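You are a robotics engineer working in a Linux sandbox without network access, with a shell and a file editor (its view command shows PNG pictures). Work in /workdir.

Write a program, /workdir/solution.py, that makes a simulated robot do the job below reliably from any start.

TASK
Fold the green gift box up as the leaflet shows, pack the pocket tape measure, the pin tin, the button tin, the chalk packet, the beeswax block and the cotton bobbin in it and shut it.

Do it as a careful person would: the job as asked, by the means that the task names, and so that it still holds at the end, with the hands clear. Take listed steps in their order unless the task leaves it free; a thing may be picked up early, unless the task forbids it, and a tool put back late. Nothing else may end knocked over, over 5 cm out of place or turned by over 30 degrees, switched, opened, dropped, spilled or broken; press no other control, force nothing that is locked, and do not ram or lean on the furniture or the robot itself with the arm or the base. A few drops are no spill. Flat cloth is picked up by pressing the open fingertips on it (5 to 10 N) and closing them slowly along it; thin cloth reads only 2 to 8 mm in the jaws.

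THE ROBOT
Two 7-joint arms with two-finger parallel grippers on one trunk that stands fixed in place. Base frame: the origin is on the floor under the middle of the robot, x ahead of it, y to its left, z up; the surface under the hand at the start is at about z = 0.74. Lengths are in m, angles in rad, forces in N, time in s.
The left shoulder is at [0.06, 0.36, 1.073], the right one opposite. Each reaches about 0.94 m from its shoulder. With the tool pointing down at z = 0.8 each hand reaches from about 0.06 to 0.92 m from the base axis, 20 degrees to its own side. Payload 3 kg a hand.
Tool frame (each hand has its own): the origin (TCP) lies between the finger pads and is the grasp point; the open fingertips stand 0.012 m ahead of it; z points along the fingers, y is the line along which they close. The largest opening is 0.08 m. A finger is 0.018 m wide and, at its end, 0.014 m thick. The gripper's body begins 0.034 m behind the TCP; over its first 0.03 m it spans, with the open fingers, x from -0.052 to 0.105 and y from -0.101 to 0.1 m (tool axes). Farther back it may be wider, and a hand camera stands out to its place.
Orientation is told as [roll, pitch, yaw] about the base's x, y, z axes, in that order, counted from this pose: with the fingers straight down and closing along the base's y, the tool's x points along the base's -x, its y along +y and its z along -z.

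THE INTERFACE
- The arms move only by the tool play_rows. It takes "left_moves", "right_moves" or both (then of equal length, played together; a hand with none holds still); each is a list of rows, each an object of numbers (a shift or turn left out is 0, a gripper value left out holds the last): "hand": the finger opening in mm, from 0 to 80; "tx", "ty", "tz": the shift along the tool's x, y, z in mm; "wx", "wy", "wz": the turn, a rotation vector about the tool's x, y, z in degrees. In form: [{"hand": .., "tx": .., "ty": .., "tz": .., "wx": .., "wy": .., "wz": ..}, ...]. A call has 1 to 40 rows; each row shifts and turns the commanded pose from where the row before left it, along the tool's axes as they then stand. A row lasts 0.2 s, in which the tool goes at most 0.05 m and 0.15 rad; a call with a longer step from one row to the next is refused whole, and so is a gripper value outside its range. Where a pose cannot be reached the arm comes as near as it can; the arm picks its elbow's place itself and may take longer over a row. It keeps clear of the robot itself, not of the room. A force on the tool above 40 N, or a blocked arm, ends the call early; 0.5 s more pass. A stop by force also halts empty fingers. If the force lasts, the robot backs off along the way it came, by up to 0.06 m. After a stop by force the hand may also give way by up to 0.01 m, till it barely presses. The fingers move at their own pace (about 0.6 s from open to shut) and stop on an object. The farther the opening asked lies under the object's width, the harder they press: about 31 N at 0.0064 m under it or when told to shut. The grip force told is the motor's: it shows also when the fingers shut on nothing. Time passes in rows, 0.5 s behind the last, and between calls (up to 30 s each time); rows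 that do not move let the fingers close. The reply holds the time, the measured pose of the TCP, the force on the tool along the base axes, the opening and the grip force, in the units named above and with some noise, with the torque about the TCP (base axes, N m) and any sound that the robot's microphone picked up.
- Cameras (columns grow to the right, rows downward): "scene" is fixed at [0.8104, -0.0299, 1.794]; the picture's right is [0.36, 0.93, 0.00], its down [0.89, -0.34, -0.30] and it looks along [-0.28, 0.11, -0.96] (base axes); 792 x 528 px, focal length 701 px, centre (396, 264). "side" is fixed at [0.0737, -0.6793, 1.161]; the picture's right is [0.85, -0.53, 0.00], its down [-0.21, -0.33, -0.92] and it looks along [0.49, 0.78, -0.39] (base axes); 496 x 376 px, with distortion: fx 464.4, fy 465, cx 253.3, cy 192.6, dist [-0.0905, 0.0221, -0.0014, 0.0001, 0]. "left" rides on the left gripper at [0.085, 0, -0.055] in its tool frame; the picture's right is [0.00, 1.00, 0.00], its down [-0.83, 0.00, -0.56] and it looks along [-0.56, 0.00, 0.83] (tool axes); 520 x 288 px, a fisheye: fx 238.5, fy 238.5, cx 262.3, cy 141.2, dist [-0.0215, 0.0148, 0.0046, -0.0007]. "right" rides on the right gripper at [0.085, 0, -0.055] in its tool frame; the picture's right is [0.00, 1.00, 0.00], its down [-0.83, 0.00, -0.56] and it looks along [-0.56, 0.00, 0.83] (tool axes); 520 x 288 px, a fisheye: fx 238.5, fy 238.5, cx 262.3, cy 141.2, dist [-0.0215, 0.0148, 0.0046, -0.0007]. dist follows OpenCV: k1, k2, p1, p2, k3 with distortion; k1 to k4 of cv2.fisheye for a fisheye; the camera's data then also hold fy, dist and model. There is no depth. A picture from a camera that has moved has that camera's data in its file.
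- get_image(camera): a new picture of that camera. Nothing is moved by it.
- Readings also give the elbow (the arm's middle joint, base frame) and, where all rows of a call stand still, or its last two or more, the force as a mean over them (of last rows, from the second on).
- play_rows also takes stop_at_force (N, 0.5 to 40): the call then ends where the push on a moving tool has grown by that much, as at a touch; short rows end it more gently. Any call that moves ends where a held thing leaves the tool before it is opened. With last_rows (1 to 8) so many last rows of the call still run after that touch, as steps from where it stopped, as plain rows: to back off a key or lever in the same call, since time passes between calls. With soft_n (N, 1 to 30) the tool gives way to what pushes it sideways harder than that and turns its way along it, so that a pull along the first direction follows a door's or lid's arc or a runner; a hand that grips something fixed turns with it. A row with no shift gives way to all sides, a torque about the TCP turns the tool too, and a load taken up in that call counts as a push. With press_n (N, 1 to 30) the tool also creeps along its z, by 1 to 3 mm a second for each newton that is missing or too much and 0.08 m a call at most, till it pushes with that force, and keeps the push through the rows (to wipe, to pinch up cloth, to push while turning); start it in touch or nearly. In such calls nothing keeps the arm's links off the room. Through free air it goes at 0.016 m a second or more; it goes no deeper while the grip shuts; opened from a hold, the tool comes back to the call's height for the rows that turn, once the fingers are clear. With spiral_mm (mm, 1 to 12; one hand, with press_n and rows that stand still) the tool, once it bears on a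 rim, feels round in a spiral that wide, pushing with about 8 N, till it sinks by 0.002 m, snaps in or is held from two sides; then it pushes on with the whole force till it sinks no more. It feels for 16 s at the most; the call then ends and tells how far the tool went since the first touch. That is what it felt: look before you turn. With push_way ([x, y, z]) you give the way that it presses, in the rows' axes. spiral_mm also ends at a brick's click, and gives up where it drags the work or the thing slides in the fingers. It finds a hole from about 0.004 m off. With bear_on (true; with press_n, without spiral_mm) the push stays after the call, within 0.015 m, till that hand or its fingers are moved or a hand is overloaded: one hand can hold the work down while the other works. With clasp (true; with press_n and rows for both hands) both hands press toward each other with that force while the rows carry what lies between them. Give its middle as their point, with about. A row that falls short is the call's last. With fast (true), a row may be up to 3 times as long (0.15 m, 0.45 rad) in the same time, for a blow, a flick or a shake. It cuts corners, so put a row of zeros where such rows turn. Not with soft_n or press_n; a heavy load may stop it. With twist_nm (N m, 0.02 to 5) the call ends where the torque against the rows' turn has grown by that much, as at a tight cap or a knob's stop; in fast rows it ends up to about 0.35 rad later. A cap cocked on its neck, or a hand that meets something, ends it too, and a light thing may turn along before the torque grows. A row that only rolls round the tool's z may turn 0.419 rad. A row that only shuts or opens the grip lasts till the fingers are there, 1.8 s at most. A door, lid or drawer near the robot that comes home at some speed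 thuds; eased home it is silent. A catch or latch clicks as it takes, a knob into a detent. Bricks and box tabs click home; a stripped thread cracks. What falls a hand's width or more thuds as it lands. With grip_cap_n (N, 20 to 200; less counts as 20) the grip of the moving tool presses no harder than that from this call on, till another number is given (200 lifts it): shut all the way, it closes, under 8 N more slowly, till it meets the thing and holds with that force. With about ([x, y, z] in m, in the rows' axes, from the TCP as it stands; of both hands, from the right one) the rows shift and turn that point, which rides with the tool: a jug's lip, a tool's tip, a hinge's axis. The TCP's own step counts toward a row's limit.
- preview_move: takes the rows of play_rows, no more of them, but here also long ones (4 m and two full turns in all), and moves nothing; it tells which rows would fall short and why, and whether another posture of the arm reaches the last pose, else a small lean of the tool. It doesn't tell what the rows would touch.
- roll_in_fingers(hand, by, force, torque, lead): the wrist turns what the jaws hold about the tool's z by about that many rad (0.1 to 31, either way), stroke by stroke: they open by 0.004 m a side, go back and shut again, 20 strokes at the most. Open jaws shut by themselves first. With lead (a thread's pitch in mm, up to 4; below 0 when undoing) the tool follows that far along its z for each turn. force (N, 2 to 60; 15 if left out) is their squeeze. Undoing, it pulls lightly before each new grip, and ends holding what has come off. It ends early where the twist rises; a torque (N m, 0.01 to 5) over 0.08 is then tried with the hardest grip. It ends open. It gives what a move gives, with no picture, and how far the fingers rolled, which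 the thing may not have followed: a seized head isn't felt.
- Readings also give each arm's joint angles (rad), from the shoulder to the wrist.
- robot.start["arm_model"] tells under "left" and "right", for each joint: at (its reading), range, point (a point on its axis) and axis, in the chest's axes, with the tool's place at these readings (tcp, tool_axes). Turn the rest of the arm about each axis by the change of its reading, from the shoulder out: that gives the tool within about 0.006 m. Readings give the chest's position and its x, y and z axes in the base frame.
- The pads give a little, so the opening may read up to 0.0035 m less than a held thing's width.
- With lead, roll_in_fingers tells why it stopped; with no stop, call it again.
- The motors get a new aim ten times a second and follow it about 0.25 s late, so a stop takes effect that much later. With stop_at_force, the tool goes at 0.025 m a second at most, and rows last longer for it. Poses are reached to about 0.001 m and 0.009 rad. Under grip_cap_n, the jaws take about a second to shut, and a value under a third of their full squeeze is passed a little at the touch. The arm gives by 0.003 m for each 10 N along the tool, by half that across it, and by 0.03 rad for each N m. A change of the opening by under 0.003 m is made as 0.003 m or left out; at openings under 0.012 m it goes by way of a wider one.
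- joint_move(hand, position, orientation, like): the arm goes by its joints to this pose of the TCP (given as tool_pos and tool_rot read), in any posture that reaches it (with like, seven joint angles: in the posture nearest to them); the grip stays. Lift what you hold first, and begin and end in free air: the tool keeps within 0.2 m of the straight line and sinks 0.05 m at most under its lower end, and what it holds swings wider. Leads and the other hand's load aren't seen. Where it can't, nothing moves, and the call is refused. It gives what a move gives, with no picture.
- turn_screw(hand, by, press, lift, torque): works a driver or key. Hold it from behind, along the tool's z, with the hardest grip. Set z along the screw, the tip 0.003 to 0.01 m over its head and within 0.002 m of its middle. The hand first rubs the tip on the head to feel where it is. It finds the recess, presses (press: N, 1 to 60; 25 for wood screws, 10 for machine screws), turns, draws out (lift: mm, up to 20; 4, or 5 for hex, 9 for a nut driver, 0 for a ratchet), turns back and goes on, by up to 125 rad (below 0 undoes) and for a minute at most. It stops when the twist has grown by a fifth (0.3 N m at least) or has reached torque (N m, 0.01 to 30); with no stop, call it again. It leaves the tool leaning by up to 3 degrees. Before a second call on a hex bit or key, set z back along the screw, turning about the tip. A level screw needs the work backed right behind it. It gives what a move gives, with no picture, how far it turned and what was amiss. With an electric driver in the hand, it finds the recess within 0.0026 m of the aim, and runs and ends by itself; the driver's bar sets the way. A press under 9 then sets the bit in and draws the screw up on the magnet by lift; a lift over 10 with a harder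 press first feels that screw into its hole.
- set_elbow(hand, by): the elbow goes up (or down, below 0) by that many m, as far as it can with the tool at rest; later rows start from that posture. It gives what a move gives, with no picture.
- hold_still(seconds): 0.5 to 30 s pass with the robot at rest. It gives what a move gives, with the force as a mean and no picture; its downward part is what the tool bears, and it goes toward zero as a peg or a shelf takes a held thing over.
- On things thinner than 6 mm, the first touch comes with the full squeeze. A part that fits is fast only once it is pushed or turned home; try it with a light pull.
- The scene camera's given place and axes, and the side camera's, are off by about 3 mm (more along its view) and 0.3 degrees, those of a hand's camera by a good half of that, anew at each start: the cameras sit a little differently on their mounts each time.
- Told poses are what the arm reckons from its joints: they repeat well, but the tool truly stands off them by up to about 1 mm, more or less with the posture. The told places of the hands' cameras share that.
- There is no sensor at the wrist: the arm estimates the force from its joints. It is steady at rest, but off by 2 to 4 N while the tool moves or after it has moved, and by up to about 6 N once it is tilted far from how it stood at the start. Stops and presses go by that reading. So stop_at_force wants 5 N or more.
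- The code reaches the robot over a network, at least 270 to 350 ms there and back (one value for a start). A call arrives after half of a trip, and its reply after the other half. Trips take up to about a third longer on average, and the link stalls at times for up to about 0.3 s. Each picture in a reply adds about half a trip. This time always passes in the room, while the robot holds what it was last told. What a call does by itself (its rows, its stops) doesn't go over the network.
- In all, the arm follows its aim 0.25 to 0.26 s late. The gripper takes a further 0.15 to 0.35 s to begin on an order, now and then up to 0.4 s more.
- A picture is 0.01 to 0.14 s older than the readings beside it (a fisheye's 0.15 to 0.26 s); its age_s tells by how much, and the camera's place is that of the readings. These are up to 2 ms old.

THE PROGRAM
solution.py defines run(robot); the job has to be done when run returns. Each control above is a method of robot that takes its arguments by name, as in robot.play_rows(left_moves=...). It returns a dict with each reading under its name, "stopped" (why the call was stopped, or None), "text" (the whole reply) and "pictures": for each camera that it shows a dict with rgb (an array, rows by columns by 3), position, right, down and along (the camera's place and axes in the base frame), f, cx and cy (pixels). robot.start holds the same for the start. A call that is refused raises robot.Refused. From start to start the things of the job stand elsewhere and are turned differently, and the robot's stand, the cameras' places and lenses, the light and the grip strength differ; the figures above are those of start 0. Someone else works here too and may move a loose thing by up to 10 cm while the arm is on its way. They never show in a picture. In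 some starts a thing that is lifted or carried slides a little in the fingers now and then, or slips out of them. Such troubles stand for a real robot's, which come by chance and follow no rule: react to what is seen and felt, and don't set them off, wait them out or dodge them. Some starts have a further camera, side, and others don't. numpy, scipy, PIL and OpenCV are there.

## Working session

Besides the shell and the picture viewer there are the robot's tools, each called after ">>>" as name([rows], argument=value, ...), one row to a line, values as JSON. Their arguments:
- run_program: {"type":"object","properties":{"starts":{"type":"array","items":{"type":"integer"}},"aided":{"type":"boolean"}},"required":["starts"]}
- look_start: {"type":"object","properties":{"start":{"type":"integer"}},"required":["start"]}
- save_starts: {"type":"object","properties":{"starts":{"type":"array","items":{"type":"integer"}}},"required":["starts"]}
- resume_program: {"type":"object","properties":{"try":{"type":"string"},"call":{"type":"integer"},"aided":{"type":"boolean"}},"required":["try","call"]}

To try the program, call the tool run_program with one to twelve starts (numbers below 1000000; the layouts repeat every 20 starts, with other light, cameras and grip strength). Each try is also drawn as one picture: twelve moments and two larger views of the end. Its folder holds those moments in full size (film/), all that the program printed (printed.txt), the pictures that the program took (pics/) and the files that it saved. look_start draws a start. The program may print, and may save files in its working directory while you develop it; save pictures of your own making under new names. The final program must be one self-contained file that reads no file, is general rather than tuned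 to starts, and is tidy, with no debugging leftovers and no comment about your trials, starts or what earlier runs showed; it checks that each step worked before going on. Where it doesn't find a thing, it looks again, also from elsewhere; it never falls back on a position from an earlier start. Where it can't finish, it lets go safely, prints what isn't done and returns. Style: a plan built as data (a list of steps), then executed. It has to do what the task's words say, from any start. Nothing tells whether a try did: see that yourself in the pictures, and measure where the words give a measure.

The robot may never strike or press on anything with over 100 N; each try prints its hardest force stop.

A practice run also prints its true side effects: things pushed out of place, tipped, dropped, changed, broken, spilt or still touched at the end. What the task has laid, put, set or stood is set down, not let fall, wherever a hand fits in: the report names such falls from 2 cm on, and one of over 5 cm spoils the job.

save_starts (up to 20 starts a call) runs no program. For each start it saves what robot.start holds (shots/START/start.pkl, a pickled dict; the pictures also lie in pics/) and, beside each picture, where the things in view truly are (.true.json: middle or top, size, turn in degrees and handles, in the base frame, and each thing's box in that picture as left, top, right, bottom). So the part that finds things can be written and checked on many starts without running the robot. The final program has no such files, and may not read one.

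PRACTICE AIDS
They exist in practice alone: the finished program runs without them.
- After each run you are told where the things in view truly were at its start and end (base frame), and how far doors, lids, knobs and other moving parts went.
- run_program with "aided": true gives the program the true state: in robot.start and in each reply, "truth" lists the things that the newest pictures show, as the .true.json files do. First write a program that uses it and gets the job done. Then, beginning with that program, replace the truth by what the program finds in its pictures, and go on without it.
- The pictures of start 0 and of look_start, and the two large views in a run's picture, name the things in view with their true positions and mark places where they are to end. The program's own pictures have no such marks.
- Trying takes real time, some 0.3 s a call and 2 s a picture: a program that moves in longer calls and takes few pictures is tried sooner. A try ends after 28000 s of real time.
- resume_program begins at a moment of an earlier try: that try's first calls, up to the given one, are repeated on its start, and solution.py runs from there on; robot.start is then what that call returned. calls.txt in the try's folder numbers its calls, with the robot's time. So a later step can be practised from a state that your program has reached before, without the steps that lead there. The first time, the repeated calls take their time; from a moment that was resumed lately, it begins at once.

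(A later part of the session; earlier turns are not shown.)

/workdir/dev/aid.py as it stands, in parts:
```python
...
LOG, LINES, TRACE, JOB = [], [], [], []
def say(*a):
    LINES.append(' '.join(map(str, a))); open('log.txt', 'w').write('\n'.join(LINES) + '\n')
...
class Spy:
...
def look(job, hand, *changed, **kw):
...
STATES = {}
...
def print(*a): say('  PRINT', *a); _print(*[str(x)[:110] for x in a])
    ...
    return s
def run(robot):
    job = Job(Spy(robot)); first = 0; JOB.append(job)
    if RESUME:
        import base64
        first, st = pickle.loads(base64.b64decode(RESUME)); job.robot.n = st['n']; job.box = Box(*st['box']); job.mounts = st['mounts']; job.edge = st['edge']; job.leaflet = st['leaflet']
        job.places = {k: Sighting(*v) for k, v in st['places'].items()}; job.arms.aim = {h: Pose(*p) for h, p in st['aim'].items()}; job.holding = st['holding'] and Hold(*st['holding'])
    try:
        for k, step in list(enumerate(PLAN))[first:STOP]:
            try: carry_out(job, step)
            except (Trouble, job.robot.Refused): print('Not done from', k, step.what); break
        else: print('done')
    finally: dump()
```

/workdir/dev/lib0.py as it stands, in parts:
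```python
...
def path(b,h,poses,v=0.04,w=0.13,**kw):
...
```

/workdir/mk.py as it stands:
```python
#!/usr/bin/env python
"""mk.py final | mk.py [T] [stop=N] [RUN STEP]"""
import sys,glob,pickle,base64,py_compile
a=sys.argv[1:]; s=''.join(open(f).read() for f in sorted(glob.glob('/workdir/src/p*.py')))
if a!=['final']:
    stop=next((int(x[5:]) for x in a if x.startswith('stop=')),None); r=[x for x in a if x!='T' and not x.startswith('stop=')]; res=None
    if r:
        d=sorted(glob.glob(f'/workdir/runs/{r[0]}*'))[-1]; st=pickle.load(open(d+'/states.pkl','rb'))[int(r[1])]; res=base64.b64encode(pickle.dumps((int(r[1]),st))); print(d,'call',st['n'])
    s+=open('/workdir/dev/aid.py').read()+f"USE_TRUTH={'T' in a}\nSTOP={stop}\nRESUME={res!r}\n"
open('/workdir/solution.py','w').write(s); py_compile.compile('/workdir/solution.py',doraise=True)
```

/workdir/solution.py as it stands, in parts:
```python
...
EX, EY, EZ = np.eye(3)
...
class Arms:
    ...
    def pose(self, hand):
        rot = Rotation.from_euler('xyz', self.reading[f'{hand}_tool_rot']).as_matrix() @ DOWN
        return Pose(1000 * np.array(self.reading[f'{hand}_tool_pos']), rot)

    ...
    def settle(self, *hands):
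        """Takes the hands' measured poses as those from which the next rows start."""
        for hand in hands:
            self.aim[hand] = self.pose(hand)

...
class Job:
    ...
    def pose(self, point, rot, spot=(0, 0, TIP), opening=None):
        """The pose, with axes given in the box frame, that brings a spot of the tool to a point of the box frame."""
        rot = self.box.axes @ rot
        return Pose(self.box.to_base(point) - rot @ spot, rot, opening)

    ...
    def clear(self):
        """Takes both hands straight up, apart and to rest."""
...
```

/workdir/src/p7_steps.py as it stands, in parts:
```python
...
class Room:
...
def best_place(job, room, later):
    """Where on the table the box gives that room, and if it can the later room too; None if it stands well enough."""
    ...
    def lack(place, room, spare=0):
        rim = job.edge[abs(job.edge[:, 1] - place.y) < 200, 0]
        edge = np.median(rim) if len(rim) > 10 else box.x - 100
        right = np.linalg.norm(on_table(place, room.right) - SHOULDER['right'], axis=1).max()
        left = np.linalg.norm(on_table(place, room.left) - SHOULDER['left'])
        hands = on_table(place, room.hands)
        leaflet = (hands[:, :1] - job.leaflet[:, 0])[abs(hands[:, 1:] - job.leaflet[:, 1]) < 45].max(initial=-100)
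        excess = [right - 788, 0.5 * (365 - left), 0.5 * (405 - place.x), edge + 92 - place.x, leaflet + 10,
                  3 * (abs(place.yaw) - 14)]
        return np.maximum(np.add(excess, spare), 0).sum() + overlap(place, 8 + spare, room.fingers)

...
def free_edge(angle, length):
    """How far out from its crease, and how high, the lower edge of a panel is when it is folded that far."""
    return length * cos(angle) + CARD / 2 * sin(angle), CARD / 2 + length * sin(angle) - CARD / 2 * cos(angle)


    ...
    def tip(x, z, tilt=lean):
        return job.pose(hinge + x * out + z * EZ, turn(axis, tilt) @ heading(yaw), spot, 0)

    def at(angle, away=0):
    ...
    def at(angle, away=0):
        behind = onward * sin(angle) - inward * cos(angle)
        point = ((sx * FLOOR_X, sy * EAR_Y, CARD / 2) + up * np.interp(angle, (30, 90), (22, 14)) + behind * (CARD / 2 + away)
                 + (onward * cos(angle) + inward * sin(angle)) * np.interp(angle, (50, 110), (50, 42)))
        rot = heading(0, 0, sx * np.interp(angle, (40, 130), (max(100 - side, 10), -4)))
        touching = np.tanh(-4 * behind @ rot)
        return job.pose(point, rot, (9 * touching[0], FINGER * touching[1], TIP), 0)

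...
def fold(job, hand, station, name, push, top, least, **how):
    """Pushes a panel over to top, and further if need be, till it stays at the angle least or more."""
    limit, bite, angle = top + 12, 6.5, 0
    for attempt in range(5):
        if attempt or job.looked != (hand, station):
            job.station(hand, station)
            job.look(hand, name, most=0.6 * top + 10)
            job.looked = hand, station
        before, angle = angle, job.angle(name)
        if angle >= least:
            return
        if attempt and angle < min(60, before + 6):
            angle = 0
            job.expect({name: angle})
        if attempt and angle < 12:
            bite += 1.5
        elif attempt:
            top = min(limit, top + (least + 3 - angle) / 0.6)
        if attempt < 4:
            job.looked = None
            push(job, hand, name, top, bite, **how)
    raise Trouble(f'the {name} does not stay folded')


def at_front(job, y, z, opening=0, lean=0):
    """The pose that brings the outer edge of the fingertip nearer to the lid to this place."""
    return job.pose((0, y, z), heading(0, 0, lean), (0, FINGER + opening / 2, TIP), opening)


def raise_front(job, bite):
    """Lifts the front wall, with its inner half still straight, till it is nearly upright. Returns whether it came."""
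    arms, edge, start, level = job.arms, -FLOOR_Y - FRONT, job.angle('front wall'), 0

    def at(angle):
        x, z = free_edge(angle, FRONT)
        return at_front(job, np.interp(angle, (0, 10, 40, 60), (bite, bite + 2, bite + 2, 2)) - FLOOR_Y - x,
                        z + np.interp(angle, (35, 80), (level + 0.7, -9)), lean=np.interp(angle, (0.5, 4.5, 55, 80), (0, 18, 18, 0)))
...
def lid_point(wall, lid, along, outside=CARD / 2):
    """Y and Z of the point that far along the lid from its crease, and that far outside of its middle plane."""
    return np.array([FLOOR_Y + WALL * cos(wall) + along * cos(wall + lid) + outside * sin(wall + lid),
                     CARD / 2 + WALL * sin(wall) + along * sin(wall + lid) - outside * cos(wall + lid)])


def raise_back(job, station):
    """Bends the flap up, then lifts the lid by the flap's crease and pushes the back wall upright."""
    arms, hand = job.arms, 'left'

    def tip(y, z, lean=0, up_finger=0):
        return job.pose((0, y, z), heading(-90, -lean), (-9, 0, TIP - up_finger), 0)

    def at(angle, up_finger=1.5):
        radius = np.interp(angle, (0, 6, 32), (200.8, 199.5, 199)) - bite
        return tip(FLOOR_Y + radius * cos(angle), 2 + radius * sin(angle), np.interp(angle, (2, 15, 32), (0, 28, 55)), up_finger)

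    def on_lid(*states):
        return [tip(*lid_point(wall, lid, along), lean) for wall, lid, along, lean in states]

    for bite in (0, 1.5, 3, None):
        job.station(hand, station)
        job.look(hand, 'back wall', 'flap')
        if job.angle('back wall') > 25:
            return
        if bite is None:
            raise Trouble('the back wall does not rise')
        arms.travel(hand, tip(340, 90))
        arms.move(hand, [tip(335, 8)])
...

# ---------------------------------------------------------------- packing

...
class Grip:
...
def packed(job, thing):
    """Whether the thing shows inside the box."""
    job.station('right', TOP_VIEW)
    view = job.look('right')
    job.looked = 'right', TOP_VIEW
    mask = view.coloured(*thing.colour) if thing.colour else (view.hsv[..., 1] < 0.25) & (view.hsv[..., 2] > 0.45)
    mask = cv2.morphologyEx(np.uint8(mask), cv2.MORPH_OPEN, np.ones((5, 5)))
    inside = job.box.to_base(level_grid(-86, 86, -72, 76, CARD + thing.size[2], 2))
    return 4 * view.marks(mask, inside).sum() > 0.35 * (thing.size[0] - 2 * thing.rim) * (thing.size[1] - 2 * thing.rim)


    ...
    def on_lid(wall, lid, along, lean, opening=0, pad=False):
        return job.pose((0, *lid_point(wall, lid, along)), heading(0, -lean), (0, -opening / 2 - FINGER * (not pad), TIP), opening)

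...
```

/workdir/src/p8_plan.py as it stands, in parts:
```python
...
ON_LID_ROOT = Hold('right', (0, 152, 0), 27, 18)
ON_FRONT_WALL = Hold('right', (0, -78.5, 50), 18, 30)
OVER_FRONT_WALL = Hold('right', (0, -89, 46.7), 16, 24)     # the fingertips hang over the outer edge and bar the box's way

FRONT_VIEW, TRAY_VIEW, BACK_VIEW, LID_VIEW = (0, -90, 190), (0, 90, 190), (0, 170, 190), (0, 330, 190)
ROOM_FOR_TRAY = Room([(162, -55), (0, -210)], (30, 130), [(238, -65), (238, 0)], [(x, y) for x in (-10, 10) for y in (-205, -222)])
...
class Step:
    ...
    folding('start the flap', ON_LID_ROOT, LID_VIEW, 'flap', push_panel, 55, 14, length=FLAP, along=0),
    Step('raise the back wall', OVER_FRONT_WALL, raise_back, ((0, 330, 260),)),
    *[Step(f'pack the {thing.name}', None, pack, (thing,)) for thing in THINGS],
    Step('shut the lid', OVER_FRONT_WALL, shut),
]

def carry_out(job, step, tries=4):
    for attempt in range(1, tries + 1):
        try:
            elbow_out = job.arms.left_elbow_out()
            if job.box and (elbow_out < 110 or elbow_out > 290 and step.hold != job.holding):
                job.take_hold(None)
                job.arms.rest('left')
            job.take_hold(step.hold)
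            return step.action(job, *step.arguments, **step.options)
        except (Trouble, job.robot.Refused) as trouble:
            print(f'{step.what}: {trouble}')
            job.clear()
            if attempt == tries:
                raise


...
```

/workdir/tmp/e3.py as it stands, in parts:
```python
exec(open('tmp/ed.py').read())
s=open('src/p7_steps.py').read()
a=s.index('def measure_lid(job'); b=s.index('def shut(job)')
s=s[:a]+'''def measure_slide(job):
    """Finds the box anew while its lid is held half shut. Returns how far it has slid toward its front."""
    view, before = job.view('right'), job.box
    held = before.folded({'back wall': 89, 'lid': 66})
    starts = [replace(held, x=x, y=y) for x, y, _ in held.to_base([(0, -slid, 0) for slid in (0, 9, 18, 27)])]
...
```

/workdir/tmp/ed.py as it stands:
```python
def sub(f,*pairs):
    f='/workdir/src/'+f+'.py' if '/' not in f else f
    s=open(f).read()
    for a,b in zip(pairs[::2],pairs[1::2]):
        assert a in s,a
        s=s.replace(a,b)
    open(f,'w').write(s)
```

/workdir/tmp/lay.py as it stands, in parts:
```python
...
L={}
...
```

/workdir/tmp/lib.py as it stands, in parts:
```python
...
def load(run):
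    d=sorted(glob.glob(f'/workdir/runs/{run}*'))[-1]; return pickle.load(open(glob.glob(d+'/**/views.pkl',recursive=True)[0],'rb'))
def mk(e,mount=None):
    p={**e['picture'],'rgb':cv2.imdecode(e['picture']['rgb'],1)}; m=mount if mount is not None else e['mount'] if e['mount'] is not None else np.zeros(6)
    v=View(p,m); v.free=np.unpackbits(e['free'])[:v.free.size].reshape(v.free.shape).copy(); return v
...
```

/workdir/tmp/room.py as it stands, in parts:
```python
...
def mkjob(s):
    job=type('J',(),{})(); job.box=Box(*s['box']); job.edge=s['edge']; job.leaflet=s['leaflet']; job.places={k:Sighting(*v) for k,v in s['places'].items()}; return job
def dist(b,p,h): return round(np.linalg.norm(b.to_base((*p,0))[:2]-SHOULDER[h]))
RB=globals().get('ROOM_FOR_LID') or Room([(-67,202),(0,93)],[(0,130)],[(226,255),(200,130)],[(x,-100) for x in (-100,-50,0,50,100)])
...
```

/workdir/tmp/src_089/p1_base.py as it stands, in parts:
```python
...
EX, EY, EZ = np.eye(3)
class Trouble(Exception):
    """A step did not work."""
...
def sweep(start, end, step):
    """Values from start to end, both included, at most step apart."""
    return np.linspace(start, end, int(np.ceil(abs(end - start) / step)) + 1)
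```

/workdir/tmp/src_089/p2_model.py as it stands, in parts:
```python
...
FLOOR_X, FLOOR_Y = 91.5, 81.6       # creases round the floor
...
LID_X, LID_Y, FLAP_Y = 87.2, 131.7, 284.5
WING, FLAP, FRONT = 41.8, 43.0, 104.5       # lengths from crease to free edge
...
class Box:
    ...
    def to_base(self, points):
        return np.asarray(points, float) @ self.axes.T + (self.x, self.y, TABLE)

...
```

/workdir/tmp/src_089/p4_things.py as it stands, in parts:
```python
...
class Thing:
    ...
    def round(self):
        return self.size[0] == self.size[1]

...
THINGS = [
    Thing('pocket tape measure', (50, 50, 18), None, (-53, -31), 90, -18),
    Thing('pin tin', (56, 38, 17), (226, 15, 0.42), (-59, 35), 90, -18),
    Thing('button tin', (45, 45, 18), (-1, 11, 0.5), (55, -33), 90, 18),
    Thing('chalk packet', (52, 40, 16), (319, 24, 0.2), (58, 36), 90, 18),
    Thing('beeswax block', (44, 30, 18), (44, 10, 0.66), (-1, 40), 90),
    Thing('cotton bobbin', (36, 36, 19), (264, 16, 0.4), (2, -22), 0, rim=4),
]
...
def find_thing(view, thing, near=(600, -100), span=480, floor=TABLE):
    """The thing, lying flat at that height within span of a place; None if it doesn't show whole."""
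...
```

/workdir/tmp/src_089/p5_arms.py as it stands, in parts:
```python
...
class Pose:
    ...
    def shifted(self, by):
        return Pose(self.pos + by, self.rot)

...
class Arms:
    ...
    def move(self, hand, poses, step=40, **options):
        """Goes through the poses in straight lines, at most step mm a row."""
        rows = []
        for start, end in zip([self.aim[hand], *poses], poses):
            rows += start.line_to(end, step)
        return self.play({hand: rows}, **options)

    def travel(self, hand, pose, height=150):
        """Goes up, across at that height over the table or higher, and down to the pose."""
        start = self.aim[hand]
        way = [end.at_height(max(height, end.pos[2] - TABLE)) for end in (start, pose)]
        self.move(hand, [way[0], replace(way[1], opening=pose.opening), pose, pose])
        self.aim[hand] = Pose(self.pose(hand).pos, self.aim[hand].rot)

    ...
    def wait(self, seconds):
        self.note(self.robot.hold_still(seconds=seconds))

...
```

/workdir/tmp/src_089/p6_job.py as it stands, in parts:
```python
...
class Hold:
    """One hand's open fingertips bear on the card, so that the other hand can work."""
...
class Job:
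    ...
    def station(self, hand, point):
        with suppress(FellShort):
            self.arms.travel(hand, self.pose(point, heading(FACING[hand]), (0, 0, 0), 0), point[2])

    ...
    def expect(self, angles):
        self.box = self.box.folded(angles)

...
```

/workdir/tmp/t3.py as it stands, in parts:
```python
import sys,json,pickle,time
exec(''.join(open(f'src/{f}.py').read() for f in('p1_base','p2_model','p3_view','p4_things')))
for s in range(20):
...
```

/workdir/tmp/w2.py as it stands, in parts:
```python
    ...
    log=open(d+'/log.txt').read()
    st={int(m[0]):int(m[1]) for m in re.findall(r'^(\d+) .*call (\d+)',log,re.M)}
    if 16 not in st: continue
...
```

View /workdir/tmp/a.jpg

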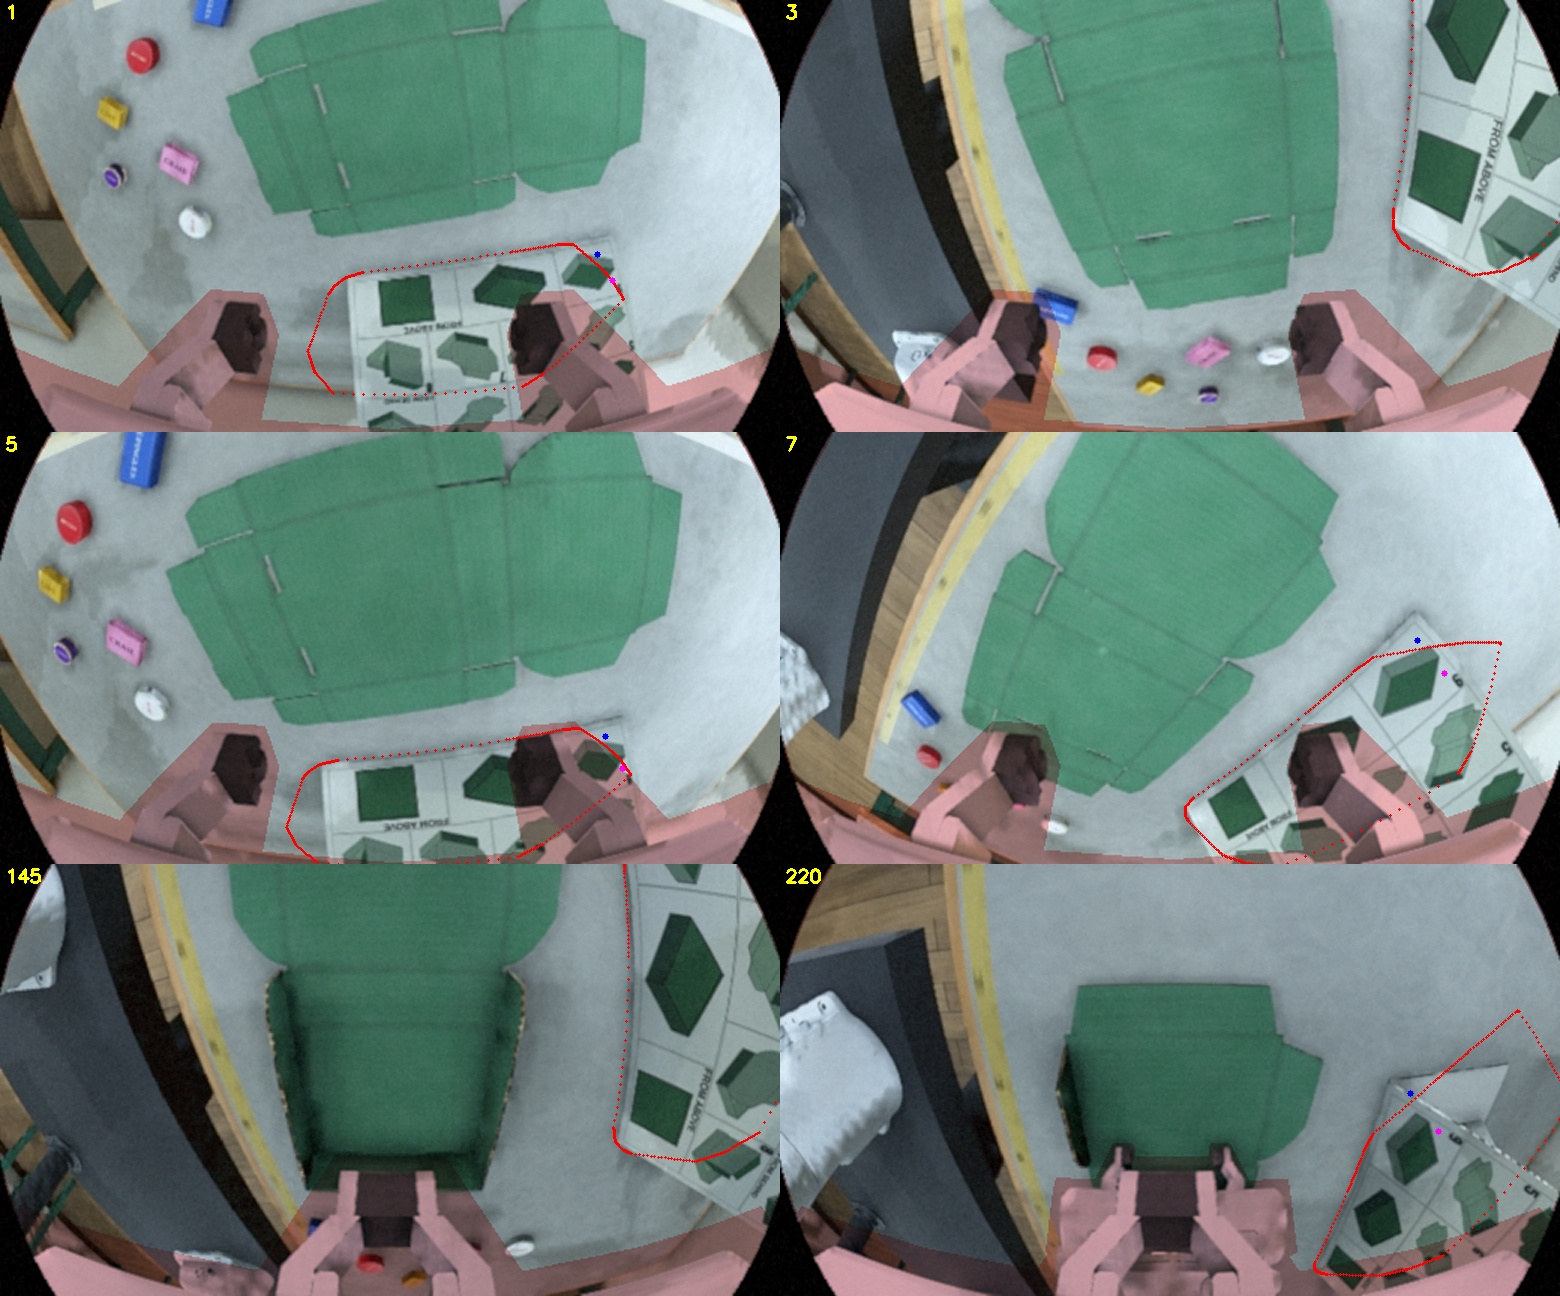

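```bash
cd /workdir && head -12 tmp/lay.py; python tmp/room.py > tmp/r45.txt; cat > tmp/e.py <<'E'
exec(open('tmp/ed.py').read())
sub('p7_steps',"job.leaflet[:, 1]) < 45]","job.leaflet[:, 1]) < 90]")
E
python tmp/e.py; python tmp/room.py > tmp/r90.txt; diff tmp/r45.txt tmp/r90.txt; cat tmp/r90.txt
```

```text
exec(open('tmp/lib.py').read())
import os
L={}
for d in sorted(glob.glob('runs/08[2-7]_*')+glob.glob('runs/07*')):
    f=d+'/states.pkl'
    if not os.path.exists(f): continue
    S=pickle.load(open(f,'rb')); n=int(d.split('start')[1])%20
    if 1 in S and 'leaflet' in S[1]: L[n]=(d,S)
if __name__=='__main__':
  for n in sorted(L):
    d,S=L[n]; s=S[1]; lf=s['leaflet']
    print(n,d[5:],np.round(s['box'][:3]),'leaf x',lf[:,0].min().round() if len(lf) else None,'y',(lf[:,1].min().round(),lf[:,1].max().round()) if len(lf) else None,'edge',np.median(s['edge'][:,0]).round() if len(s['edge']) else None,[tuple(np.round(S[k]['box'][:3]).astype(int).tolist()) for k in (2,10,14) if k in S])
7c7
< 6 [464.  37.  12.] -> [420  75  -8] -> [430 150   4] R 764 L 409 371 gap 185 edge 197 leaf 59
---
> 6 [464.  37.  12.] -> [410  75  -8] -> [430 150   4] R 764 L 400 371 gap 185 edge 197 leaf 59
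17c17
< 16 [511. 206.  19.] -> [420 210  -4] -> [450 150   8] R 760 L 370 371 gap 55 edge 166 leaf 24
---
> 16 [511. 206.  19.] -> [410 240  -8] -> [450 150   8] R 760 L 368 371 gap 55 edge 166 leaf 24
0 [570. 202.  -5.] -> [440 240   0] -> [450 150   4] R 771 L 380 391 gap 35 edge 166 leaf 1342
1 [545. 175.  33.] -> [460 240  -4] -> [500  90   4] R 740 L 409 435 gap 25 edge 216 leaf 33
2 [576. 107.   1.] -> [440 135   0] -> [440 135   0] R 764 L 392 398 gap 173 edge 108 leaf 78
3 [624. 159.  13.] -> [500 195  -4] -> [500 105   0] R 764 L 450 455 gap 83 edge 117 leaf 78
4 [506. 113. -20.] -> [490 105   0] -> [490 105   0] R 759 L 448 445 gap 141 edge 158 leaf 1284
5 [589. 189. -25.] -> [520  90   4] -> [520  90   4] R 750 L 472 455 gap 83 edge 89 leaf 211
6 [464.  37.  12.] -> [410  75  -8] -> [430 150   4] R 764 L 400 371 gap 185 edge 197 leaf 59
7 [570.  37.   1.] -> [490  60   4] -> [490  60   4] R 709 L 454 425 gap 176 edge 107 leaf 32
8 [389. 112.   7.] -> [440 135   0] -> [440 135   0] R 764 L 392 398 gap 142 edge 210 leaf 1334
9 [562. 165.  25.] -> [480 240  -8] -> [490 120   4] R 762 L 438 426 gap 47 edge 107 leaf 139
10 [542. 231. -51.] -> [450 150   4] -> [450 150   4] R 771 L 389 391 gap 75 edge 115 leaf 1342
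11 [502.  94.   2.] -> [502.  94.   2.] -> [502.  94.   2.] R 750 L 459 448 gap 105 edge 167 leaf 1280
12 [485. 120.  23.] -> [470 120   0] -> [470 120   0] R 763 L 424 426 gap 164 edge 186 leaf 1304
13 [601. 270.  30.] -> [510 240 -12] -> [540 135  12] R 774 L 477 439 gap 37 edge 109 leaf 227
14 [476. 194.  17.] -> [430 165   0] -> [440 135   0] R 764 L 376 398 gap 101 edge 156 leaf 62
15 [636. 103.   8.] -> [530  75   0] -> [530  75   0] R 754 L 495 484 gap 140 edge 198 leaf 32
16 [511. 206.  19.] -> [410 240  -8] -> [450 150   8] R 760 L 368 371 gap 55 edge 166 leaf 24
17 [465. 269.  -9.] -> [465. 269.  -9.] -> [440 135   0] R 764 L 426 398 gap 31 edge 114 leaf 115
18 [570. 181.  12.] -> [490 255 -12] -> [490 135   8] R 763 L 458 409 gap 28 edge 107 leaf 1322
19 [464. 168.   8.] -> [464. 168.   8.] -> [464. 168.   8.] R 783 L 392 390 gap 147 edge 147 leaf 316
```

```bash
cd /workdir && cat > tmp/w3.py <<'E'
exec(open('tmp/room.py').read().split("if __name__=='__main__':\n  for n in sorted(L):\n    d,S=L[n]; job")[0])
for d in sorted(glob.glob('runs/08*_start*6')):
    if not os.path.exists(d+'/states.pkl'): continue
    S=pickle.load(open(d+'/states.pkl','rb'))
    if 9 not in S or 1 not in S or 'leaflet' not in S[1]: continue
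    job=mkjob(S[1]); a=best_place(job,ROOM_FOR_TRAY,RB) or job.box
    job=mkjob(S[9]); b=best_place(job,RB,RB) or job.box; lf=job.leaflet
    print(d[5:],int(d[-3:].strip('start'))%20,np.round([a.x,a.y,a.yaw]),np.round([b.x,b.y,b.yaw]),b.to_base((251,225,0))[:2].round(),b.to_base((251,275,0))[:2].round(),'L',dist(b,(14,278),'left'),'corner',lf[lf[:,0].argmin()], 'was',13 in S and np.round(S[13]['box'][:3]))
E
python tmp/w3.py
```

```text
084_start206 6 [410  75  -8] [450 150   8] [667. 408.] [660. 457.] L 371 corner [642.07184 288.     ] was [501. 182.  -0.]
084_start216 16 [410 240  -8] [450 150   8] [667. 408.] [660. 457.] L 371 corner [662.84033 368.     ] was False
085_start226 6 [410  75  -8] [440 165   8] [657. 423.] [650. 472.] L 365 corner [634.0129 316.    ] was False
085_start236 16 [410 240  -8] [450 150   8] [667. 408.] [660. 457.] L 371 corner [658.34906 404.     ] was False
087_start246 6 [410  75  -8] [430 150   4] [665. 392.] [661. 442.] L 371 corner [644.35266 312.     ] was [436.  86.   5.]
087_start256 16 [410 240  -8] [450 150   8] [667. 408.] [660. 457.] L 371 corner [662.5519 396.    ] was [437. 151.   3.]
088_start266 6 [410  75  -8] [450 150   8] [667. 408.] [660. 457.] L 371 corner [640.6913 328.    ] was [431. 143.   0.]
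089_start246 6 [410  75  -8] [430 150   4] [665. 392.] [661. 442.] L 371 corner [644.41156 308.     ] was [433. 124.   4.]
089_start266 6 [410  75  -8] [440 165   8] [657. 423.] [650. 472.] L 365 corner [640.4004 328.    ] was [440. 143.   4.]
089_start296 16 [410 240  -8] [450 150   8] [667. 408.] [660. 457.] L 371 corner [662.9201 396.    ] was [449. 161.   4.]
```

```bash
cd /workdir && grep -n "FRONT_WALL\|replace(ON\|take_hold(" tmp/src_087/p7_steps.py tmp/src_087/p8_plan.py; cat > tmp/w4.py <<'E'
import glob,re,os
for b,aim in (('087',-79),('088',-81.5)):
  for d in sorted(glob.glob(f'runs/{b}_*')):
    log=open(d+'/log.txt').read(); tr={int(l.split()[0]):l for l in open(d+'/trace.txt')}
    o=d[5:]
    for s in (15,22):
        m=re.search(rf'^{s} .*call (\d+).*\n((?:  .*\n)*)',log,re.M)
        if not m: continue
        lk=re.search(r'look (\d+) r \S+ +d(\S+),(\S+),(\S+)',m[2]); n=int(lk[1])
        ll=re.search(r'look (\d+) l .*? d(\S+),(\S+),(\S+)',m[2])
        ys=[];bs=[]
        for k in range(n+1,n+22):
            if k in tr:
                r=re.search(r'R\[(\S+),(\S+),(\S+)\]F(\S+),(\S+),(\S+?)w',tr[k]); bb=re.search(r't\d+ (\d+),(\d+)',tr[k])
                if float(r[6])>10 and bb: ys.append(int(r[2])); bs.append(int(bb[2]))
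        o+=f' | {aim+float(lk[3]):.1f} yaw{lk[4]} Ld{ll[3] if ll else ""} slide {bs[0]-min(bs) if bs else ""} z{re.search(r"R.\S+,\S+,(\S+).F",tr[n+3])[1]} {"STOP" if "limit" in m[2] else ""}'
    print(o)
E
python tmp/w4.py
```

```text
tmp/src_087/p7_steps.py:65:        job.take_hold(None)
tmp/src_087/p7_steps.py:521:    job.take_hold(replace(ON_FRONT_WALL, force=15))
tmp/src_087/p8_plan.py:9:ON_FRONT_WALL = Hold('right', (0, -79, 50), 18, 30)
tmp/src_087/p8_plan.py:41:    folding('turn the far back ear in', ON_FRONT_WALL, BACK_VIEW, 'far back ear', push_ear, 140, 72),
tmp/src_087/p8_plan.py:46:    Step('raise the back wall', ON_FRONT_WALL, raise_back, ((0, 330, 260),)),
tmp/src_087/p8_plan.py:57:                job.take_hold(None)
tmp/src_087/p8_plan.py:59:            job.take_hold(step.hold)
087_start240 | -80.3 yaw-0.0 Ld-1.3 slide 3 z68  | -80.7 yaw-0.1 Ld slide 0 z68 
087_start241 | -79.1 yaw-0.1 Ld-1.4 slide 3 z68  | -78.3 yaw-0.1 Ld slide 0 z68 
087_start245 | -79.7 yaw-0.5 Ld-3.1 slide 2 z68 STOP
087_start246 | -79.2 yaw-0.6 Ld-2.6 slide 4 z68 STOP | -78.5 yaw-0.8 Ld slide  z67 
087_start248
087_start249 | -78.5 yaw-0.0 Ld-2.6 slide 3 z68  | -79.3 yaw-0.0 Ld slide 0 z68 
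087_start252 | -77.9 yaw0.4 Ld0.6 slide 2 z68  | -77.0 yaw-0.3 Ld slide 0 z68 
087_start253 | -79.9 yaw-0.4 Ld-1.1 slide 3 z69  | -79.8 yaw0.4 Ld slide 0 z68 
087_start254 | -78.2 yaw0.1 Ld-0.5 slide 2 z68  | -78.4 yaw-0.1 Ld slide 0 z68 
087_start256 | -80.7 yaw0.4 Ld-1.3 slide 2 z67  | -80.2 yaw0.0 Ld slide 0 z67 
087_start257 | -79.6 yaw-0.6 Ld-2.4 slide 2 z68  | -79.3 yaw-0.5 Ld slide 0 z68 
087_start259 | -78.9 yaw-0.6 Ld-1.1 slide 2 z68  | -78.5 yaw0.2 Ld slide 0 z68 
088_start262 | -78.9 yaw0.0 Ld0.5 slide 1 z69  | -79.5 yaw-0.1 Ld slide 0 z68 
088_start263 | -82.2 yaw0.1 Ld-2.1 slide 2 z68  | -81.7 yaw-0.1 Ld slide 0 z68 
088_start264 | -82.0 yaw-0.0 Ld-1.6 slide 1 z67 STOP | -82.3 yaw0.2 Ld slide 0 z68 
088_start265 | -80.8 yaw-0.3 Ld-2.1 slide 3 z68  | -79.4 yaw-0.3 Ld slide 0 z68 
088_start266 | -81.1 yaw-0.6 Ld-1.9 slide 2 z68 STOP | -80.9 yaw-0.7 Ld slide 0 z68 
088_start267 | -84.1 yaw-0.7 Ld0.5 slide 1 z66 STOP | -83.4 yaw-0.8 Ld slide 0 z68 
088_start268 | -82.2 yaw0.3 Ld-1.9 slide 3 z67 STOP | -81.7 yaw-0.6 Ld slide 0 z68 
088_start270 | -80.9 yaw0.0 Ld-1.8 slide 1 z68  | -80.4 yaw-0.2 Ld slide 0 z68 
088_start271 | -81.3 yaw-0.1 Ld-1.5 slide 3 z68 STOP | -80.4 yaw-0.3 Ld slide 5 z68 STOP
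088_start274 | -80.8 yaw-0.3 Ld-0.4 slide 2 z68  | -80.3 yaw-0.4 Ld slide 0 z68 
088_start275 | -82.4 yaw-0.4 Ld-2.3 slide 2 z67  | -82.8 yaw0.2 Ld slide 0 z67 
088_start278 | -84.3 yaw-0.6 Ld-3.4 slide 3 z67  | -83.3 yaw0.0 Ld slide 0 z67 
```

```bash
cd /workdir && cat > tmp/w5.py <<'E'
exec(open('tmp/lib.py').read())
import os,re,collections
bob=THINGS[-1]; R=collections.defaultdict(list)
for d in sorted(glob.glob('runs/08[789]_*')):
    log=open(d+'/log.txt').read()
    st={int(m[0]):int(m[1]) for m in re.findall(r'^(\d+) .*call (\d+)',log,re.M)}
    for e in pickle.load(open(d+'/views.pkl','rb')):
        if e['cam']!='right' or e['changed'] is not None: continue
        far=e['n']<=st[1] and e['n']>14; near=21 in st and st[21]<e['n']<st[21]+6
        p=next((x for x in e['truth'] if x['name']==bob.name),None)
        if not (far or near) or not p: continue
        v=mk(e); c=np.array(p['centre'][:2])*1000
        for s in (0.4,0.33,0.27):
            t=replace(bob,colour=(264,16,s)); f=find_thing(v,t,c,160) if near else find_thing(v,t)
            R[near,s].append((np.linalg.norm(f.middle-c),f.misfit) if f else (99,9))
for k,v in sorted(R.items()):
    v=np.array(v); ok=v[:,0]<99; print(k,len(v),'missed',(~ok).sum(),'err',np.sort(v[ok,0])[[ok.sum()//2,-3,-2,-1]].round(1),'misfit',np.sort(v[ok,1])[[ok.sum()//2,-3,-2,-1]].round(2))
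E
python tmp/w5.py
```

```text
(False, 0.27) 96 missed 34 err [ 5.3 10.3 10.7 11.7] misfit [0.21 0.43 0.44 0.46]
(False, 0.33) 96 missed 38 err [4.6 8.6 9.1 9.1] misfit [0.24 0.4  0.46 0.46]
(False, 0.4) 96 missed 46 err [3.8 6.8 6.8 6.8] misfit [0.24 0.43 0.44 0.45]
(True, 0.27) 34 missed 0 err [1.7 2.7 2.8 3. ] misfit [0.1  0.12 0.12 0.12]
(True, 0.33) 34 missed 0 err [1.7 2.7 2.8 3. ] misfit [0.1  0.12 0.12 0.12]
(True, 0.4) 34 missed 0 err [1.7 2.7 2.8 3. ] misfit [0.1  0.11 0.12 0.12]
```

```bash
cd /workdir && cat > tmp/e.py <<'E'
exec(open('tmp/ed.py').read())
sub('p4_things',"(264, 16, 0.4)","(264, 16, 0.28)")
sub('p7_steps',".sum() > 0.35 * (thing",".sum() > 0.25 * (thing")
s=open('src/p7_steps.py').read()
a=s.index("    for bite in (0, 1.5, 3, None):"); b=s.index("# ---------------------------------------------------------------- packing")
s=s[:a]+'''    job.station(hand, station)
    job.look(hand, 'back wall', 'flap')
    for bite in (0, 1.5, 3):
        y, z = lid_point(job.angle('back wall'), job.angle('lid'), FLAP_Y - LID_Y, 0)
        start = min(np.degrees(np.arctan2(z, y - FLOOR_Y)) - 6, 26)
        arms.travel(hand, tip(340, 90))
        if start > 3:
            arms.move(hand, [at(start).shifted(job.box.axes @ (40 * EY))])
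            arms.move(hand, [at(start)], 8)
        else:
            arms.move(hand, [tip(335, 8)])
            arms.move(hand, [tip(*(FLAP_Y, 0) + np.array(free_edge(angle, FLAP)), 11, np.interp(angle, (25, 60), (12, 6)))
                             for angle in sweep(25, 92, 5)], 10)
            arms.move(hand, [tip(286, 30, 11), tip(286, 14, 11), tip(287, 5, 11), tip(287, 0.8)], 3)
            arms.move(hand, [tip(283 - bite, 0.8)], 1)
            arms.wait(3)
        arms.move(hand, [at(angle) for angle in (*sweep(0.7, 5, 0.7), *sweep(6, 32, 2)) if start <= 3 or angle > start])
        arms.move(hand, [at(32, 28)], 4)
        arms.move(hand, on_lid((45, 13, 126, 50), (61, 12, 127, 40), (78, 12, 128, 30), (91, 16, 130, 25)), 8)
        arms.wait(5)
        arms.move(hand, on_lid((75, 12, 132, 30), (60, 10, 134, 40), (40, 5, 135, 50)), 12)
        arms.move(hand, [tip(280, 100, 50), tip(350, 200, 20)])
        job.expect({'lid': 5, 'flap': 52})
        job.station(hand, station)
        job.look(hand, 'back wall', 'flap')
        if job.angle('back wall') > 34:
            return
    raise Trouble('the back wall does not rise')


'''+s[b:]
s=s.replace('''    """Bends the flap up, then lifts the lid by the flap's crease and pushes the back wall upright."""''','''    """Bends the flap up, then lifts the lid by the flap's crease and pushes the back wall upright.

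    A lid that already stands off the table is taken up from where it stands.
    """''')
s=s.rstrip('\n')+'\n'
open('src/p7_steps.py','w').write(s)
sub('p8_plan','''ON_FRONT_WALL = Hold('right', (0, -78.5, 50), 18, 30)
OVER_FRONT_WALL = Hold('right', (0, -89, 46.7), 16, 24)     # the fingertips hang over the outer edge and bar the box's way
''','''ON_FRONT_WALL = Hold('right', (0, -78.5, 50), 17, 30)
ON_FRONT_RIM = Hold('right', (0, -79.2, 50), 18, 30)        # farther out: the box creeps on under the fingers as it is pushed
''',"Step('raise the back wall', OVER_FRONT_WALL","Step('raise the back wall', ON_FRONT_RIM","Step('shut the lid', OVER_FRONT_WALL","Step('shut the lid', ON_FRONT_WALL","tries=4","tries=5")
E
python tmp/e.py; sed -i 's/def carry_out(job, step, tries=4)/def carry_out(job, step, tries=5)/' dev/aid.py; head -4 src/p8_plan.py | cat -A | head; tail -3 src/p7_steps.py; grep -h -A1 "^15 " runs/087*/log.txt | head -3; grep -ho "B[0-9]*/[0-9]*\|B[0-9]* " runs/08[78]*/log.txt | sort | uniq -c | sort -rn | head -20
```

```text
$
$
# ---------------------------------------------------------------- the plan$
$
    arms.rise('left', 160)
    if not (level and covered(job)):
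        raise Trouble('the lid does not stay shut')
15 raise the back wall call 215 t569 454,163,4
  look 220 r []  d-0.0,-1.3,-0.0 ns89/89 fs88/89 nfe90/90 ffe90/90 F88/90 T82/83 I98/96 fl22/24
--
     50 B45/90
      1 B5/11
```

```bash
cd /workdir && python - <<'E'
import glob,pickle
for d in sorted(glob.glob('runs/08[789]_*')):
    S=pickle.load(open(d+'/states.pkl','rb'))
    print(d[5:8],d[-3:],*[f"{k}:B{S[k]['box'][3].get('back wall',0):.0f}L{S[k]['box'][3].get('lid',0):.0f}fl{S[k]['box'][3].get('flap',0):.0f}" for k in (15,16,22) if k in S],end=' | ')
E
```

```text
087 240 15:B0L0fl22 16:B41L5fl30 22:B40L6fl30 | 087 241 15:B0L0fl29 16:B42L4fl47 22:B41L8fl47 | 087 245 15:B0L0fl22 | 087 246 15:B0L0fl25 16:B40L11fl62 22:B38L15fl62 | 087 248 | 087 249 15:B0L0fl24 16:B43L4fl45 22:B39L7fl45 | 087 252 15:B0L0fl29 16:B41L6fl46 22:B42L8fl46 | 087 253 15:B0L0fl29 16:B41L3fl22 22:B42L5fl22 | 087 254 15:B0L0fl26 16:B44L1fl27 22:B40L3fl27 | 087 256 15:B0L0fl26 16:B44L3fl85 22:B37L4fl85 | 087 257 15:B0L0fl25 16:B42L6fl47 22:B40L10fl47 | 087 259 15:B0L0fl28 16:B41L6fl25 22:B41L7fl25 | 088 262 15:B0L0fl24 16:B41L5fl23 22:B40L4fl23 | 088 263 15:B0L0fl28 16:B42L5fl49 22:B43L6fl49 | 088 264 15:B0L0fl28 16:B38L0fl55 22:B36L0fl55 | 088 265 15:B0L0fl28 16:B41L6fl47 22:B42L6fl47 | 088 266 15:B0L0fl27 16:B41L6fl49 22:B41L8fl49 | 088 267 15:B0L0fl29 16:B43L0fl57 22:B41L0fl57 | 088 268 15:B0L0fl27 16:B41L5fl26 22:B41L3fl26 | 088 270 15:B0L0fl26 16:B42L5fl52 22:B42L8fl52 | 088 271 15:B0L0fl27 16:B42L3fl40 22:B42L2fl40 | 088 274 15:B0L0fl27 16:B42L4fl47 22:B42L5fl47 | 088 275 15:B0L0fl25 16:B42L4fl45 22:B42L4fl45 | 088 278 15:B0L0fl30 16:B41L6fl32 22:B40L8fl32 | 089 245 15:B0L0fl28 16:B42L5fl48 22:B41L5fl48 | 089 246 15:B0L0fl27 16:B41L6fl39 22:B41L6fl39 | 089 264 15:B0L0fl29 16:B42L6fl55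 22:B42L6fl55 | 089 266 15:B0L0fl28 16:B42L5fl51 22:B42L9fl51 | 089 267 15:B0L0fl27 16:B41L5fl38 22:B40L8fl38 | 089 268 15:B0L0fl28 16:B41L6fl34 22:B41L7fl34 | 089 271 15:B0L0fl27 16:B28L0fl54 22:B27L0fl54 | 089 274 15:B0L0fl28 16:B42L4fl46 22:B41L4fl46 | 089 281 15:B0L0fl22 16:B44L3fl-0 22:B41L5fl-0 | 089 289 15:B0L0fl27 16:B43L2fl45 22:B40L3fl45 | 089 293 15:B0L0fl26 16:B28L0fl60 | 089 296 15:B0L0fl24 16:B42L4fl48 22:B41L5fl48 | 
```

```bash
cd /workdir && python - <<'E'
s=open('dev/aid.py').read()
s=s.replace("def run(robot):\n    job = Job(Spy(robot)); first = 0; JOB.append(job)","""_play = Arms.play
INJ = {}
def play(arms, paths, **o):
    k = max(STATES, default=0)
    if k in INJ and 'left' in paths and JOB[0].holding:
        INJ[k] -= len(paths['left'])
        if INJ[k] < 0:
            n = max(1, len(paths['left']) + INJ.pop(k))
            _play(arms, {h: p[:n] for h, p in paths.items()}, **o)
            _play(arms, {'right': [arms.pose('right').shifted(EZ)]})
            arms.settle('left', 'right'); arms.ordered.clear()
            raise Trouble(f'test exception at call {JOB[0].robot.n} row {n}')
    return _play(arms, paths, **o)
Arms.play = play
def run(robot):
    job = Job(Spy(robot)); first = 0; JOB.append(job)
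    if INJECT:
        rng = np.random.default_rng(int(np.asarray(robot.start['pictures']['scene']['rgb']).sum()))
        if rng.random() < 0.8: INJ[15] = int(rng.integers(55, 122))
        if rng.random() < 0.45: INJ[22] = int(rng.integers(20, 70))
        say('  inject', INJ)""")
open('dev/aid.py','w').write(s)
s=open('mk.py').read()
s=s.replace("x!='T' and","x not in ('T','I') and").replace("""f"USE_TRUTH={'T' in a}\\n""","""f"INJECT={'I' in a}\\nUSE_TRUTH={'T' in a}\\n""")
open('mk.py','w').write(s)
E
./mk.py final && cp solution.py tmp/final_try.py && ./mk.py I && tail -5 solution.py && cat tmp/fake.py | head -40; cp -r src tmp/src_090
```

```text
    finally: dump()
INJECT=True
USE_TRUTH=False
STOP=None
RESUME=None
"""kinematic dry run: which poses are out of reach, smallest hand gap"""
exec(open('tmp/lib.py').read())
sys.path.insert(0,'dev'); sys.path.insert(0,'tmp'); import kin, geo, sw
ST=pickle.load(open('shots/11/start.pkl','rb')); ARM={h:kin.Arm(ST,h) for h in OTHER}
Arms.bear=lambda *a:None
class Fake:
    Refused=RuntimeError
    def __init__(s,gaps): s.start=ST; s.r={**ST,'text':'heard: click, click','stopped':None}; s.q={h:np.array(ST[h+'_joint angles']) for h in OTHER}; s.bad={}; s.what=''; s.gaps=gaps; s.n=0; s.info={}; s.rows=0
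    def upd(s,h):
        s.r[h+'_joint angles']=s.q[h].copy(); s.r[h+'_elbow']=ARM[h].fk(s.q[h])[2][3]
    def joint_move(s,hand,position,orientation,like):
        R=Rotation.from_euler('xyz',orientation).as_matrix()@DOWN
        s.q[hand],e=ARM[hand].ik(np.array(like),np.array(position),R); assert e<1e-3,e
        s.r[hand+'_tool_pos']=np.array(position); s.r[hand+'_tool_rot']=orientation; s.upd(hand); s.info.setdefault(s.what,{}).setdefault('jm',[]).append(hand[0]); return dict(s.r)
    def play_rows(s,**kw):
        s.n+=1; rows={h:kw.get(h+'_moves',[]) for h in OTHER}; s.rows+=max(map(len,rows.values()))
        for h in OTHER:
            p=np.array(s.r[h+'_tool_pos']); R=Rotation.from_euler('xyz',s.r[h+'_tool_rot']).as_matrix()@DOWN
            for k,r in enumerate(rows[h]):
                assert np.linalg.norm([r['tx'],r['ty'],r['tz']])<=50 and np.linalg.norm([r['wx'],r['wy'],r['wz']])<8.5
                p=p+R@[r['tx'],r['ty'],r['tz']]/1000; R=R@turn([r['wx'],r['wy'],r['wz']],1)
                if 'hand' in r: s.r[h+'_grip_width']=max(r['hand'],getattr(s,'width',6))/1000
                if k%2==1 or k==len(rows[h])-1:
                    s.q[h],e=ARM[h].ik(s.q[h],p,R,12)
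                    if e>0.003: s.bad[s.what+' '+h[0]]=max(s.bad.get(s.what+' '+h[0],0),round(e*1000))
                    I=s.info.setdefault(s.what,{}); I.setdefault(h,[]).append(sw.swivel(h,s.q[h])[0])
                    I.setdefault('lim'+h[0],[]).append(np.minimum(s.q[h]-ARM[h].rng[:,0],ARM[h].rng[:,1]-s.q[h]))
                    I.setdefault('g',[]).append(kin.gap(ARM['left'].caps(s.q['left']),ARM['right'].caps(s.q['right']))[0]*1000)
                    if s.gaps:
                        o=OTHER[h]; po=np.array(s.r[o+'_tool_pos'])
                        if np.linalg.norm(p-po)<0.3:
                            g=geo.handgap(p*1000,R,s.r[h+'_grip_width']*1000,po*1000,Rotation.from_euler('xyz',s.r[o+'_tool_rot']).as_matrix()@DOWN,s.r[o+'_grip_width']*1000)
                            if g[0]<28: s.bad[s.what+' gap']=min(s.bad.get(s.what+' gap',(99,)),g)
            s.r[h+'_tool_pos']=p; s.r[h+'_tool_rot']=Rotation.from_matrix(R@DOWN).as_euler('xyz'); s.upd(h)
        return dict(s.r)
    def set_elbow(s,hand,by):
        import fam
        p,R,P,A=ARM[hand].fk(s.q[hand]); F=[q for q in fam.family(s.q[hand],p,R) if sw.swivel(hand,q)[0]>0]
        s.q[hand]=min(F,key=lambda q:abs(ARM[hand].fk(q)[2][3][2]-P[3][2]-by)); s.upd(hand); return dict(s.r)
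    def hold_still(s,**k): return dict(s.r)
```

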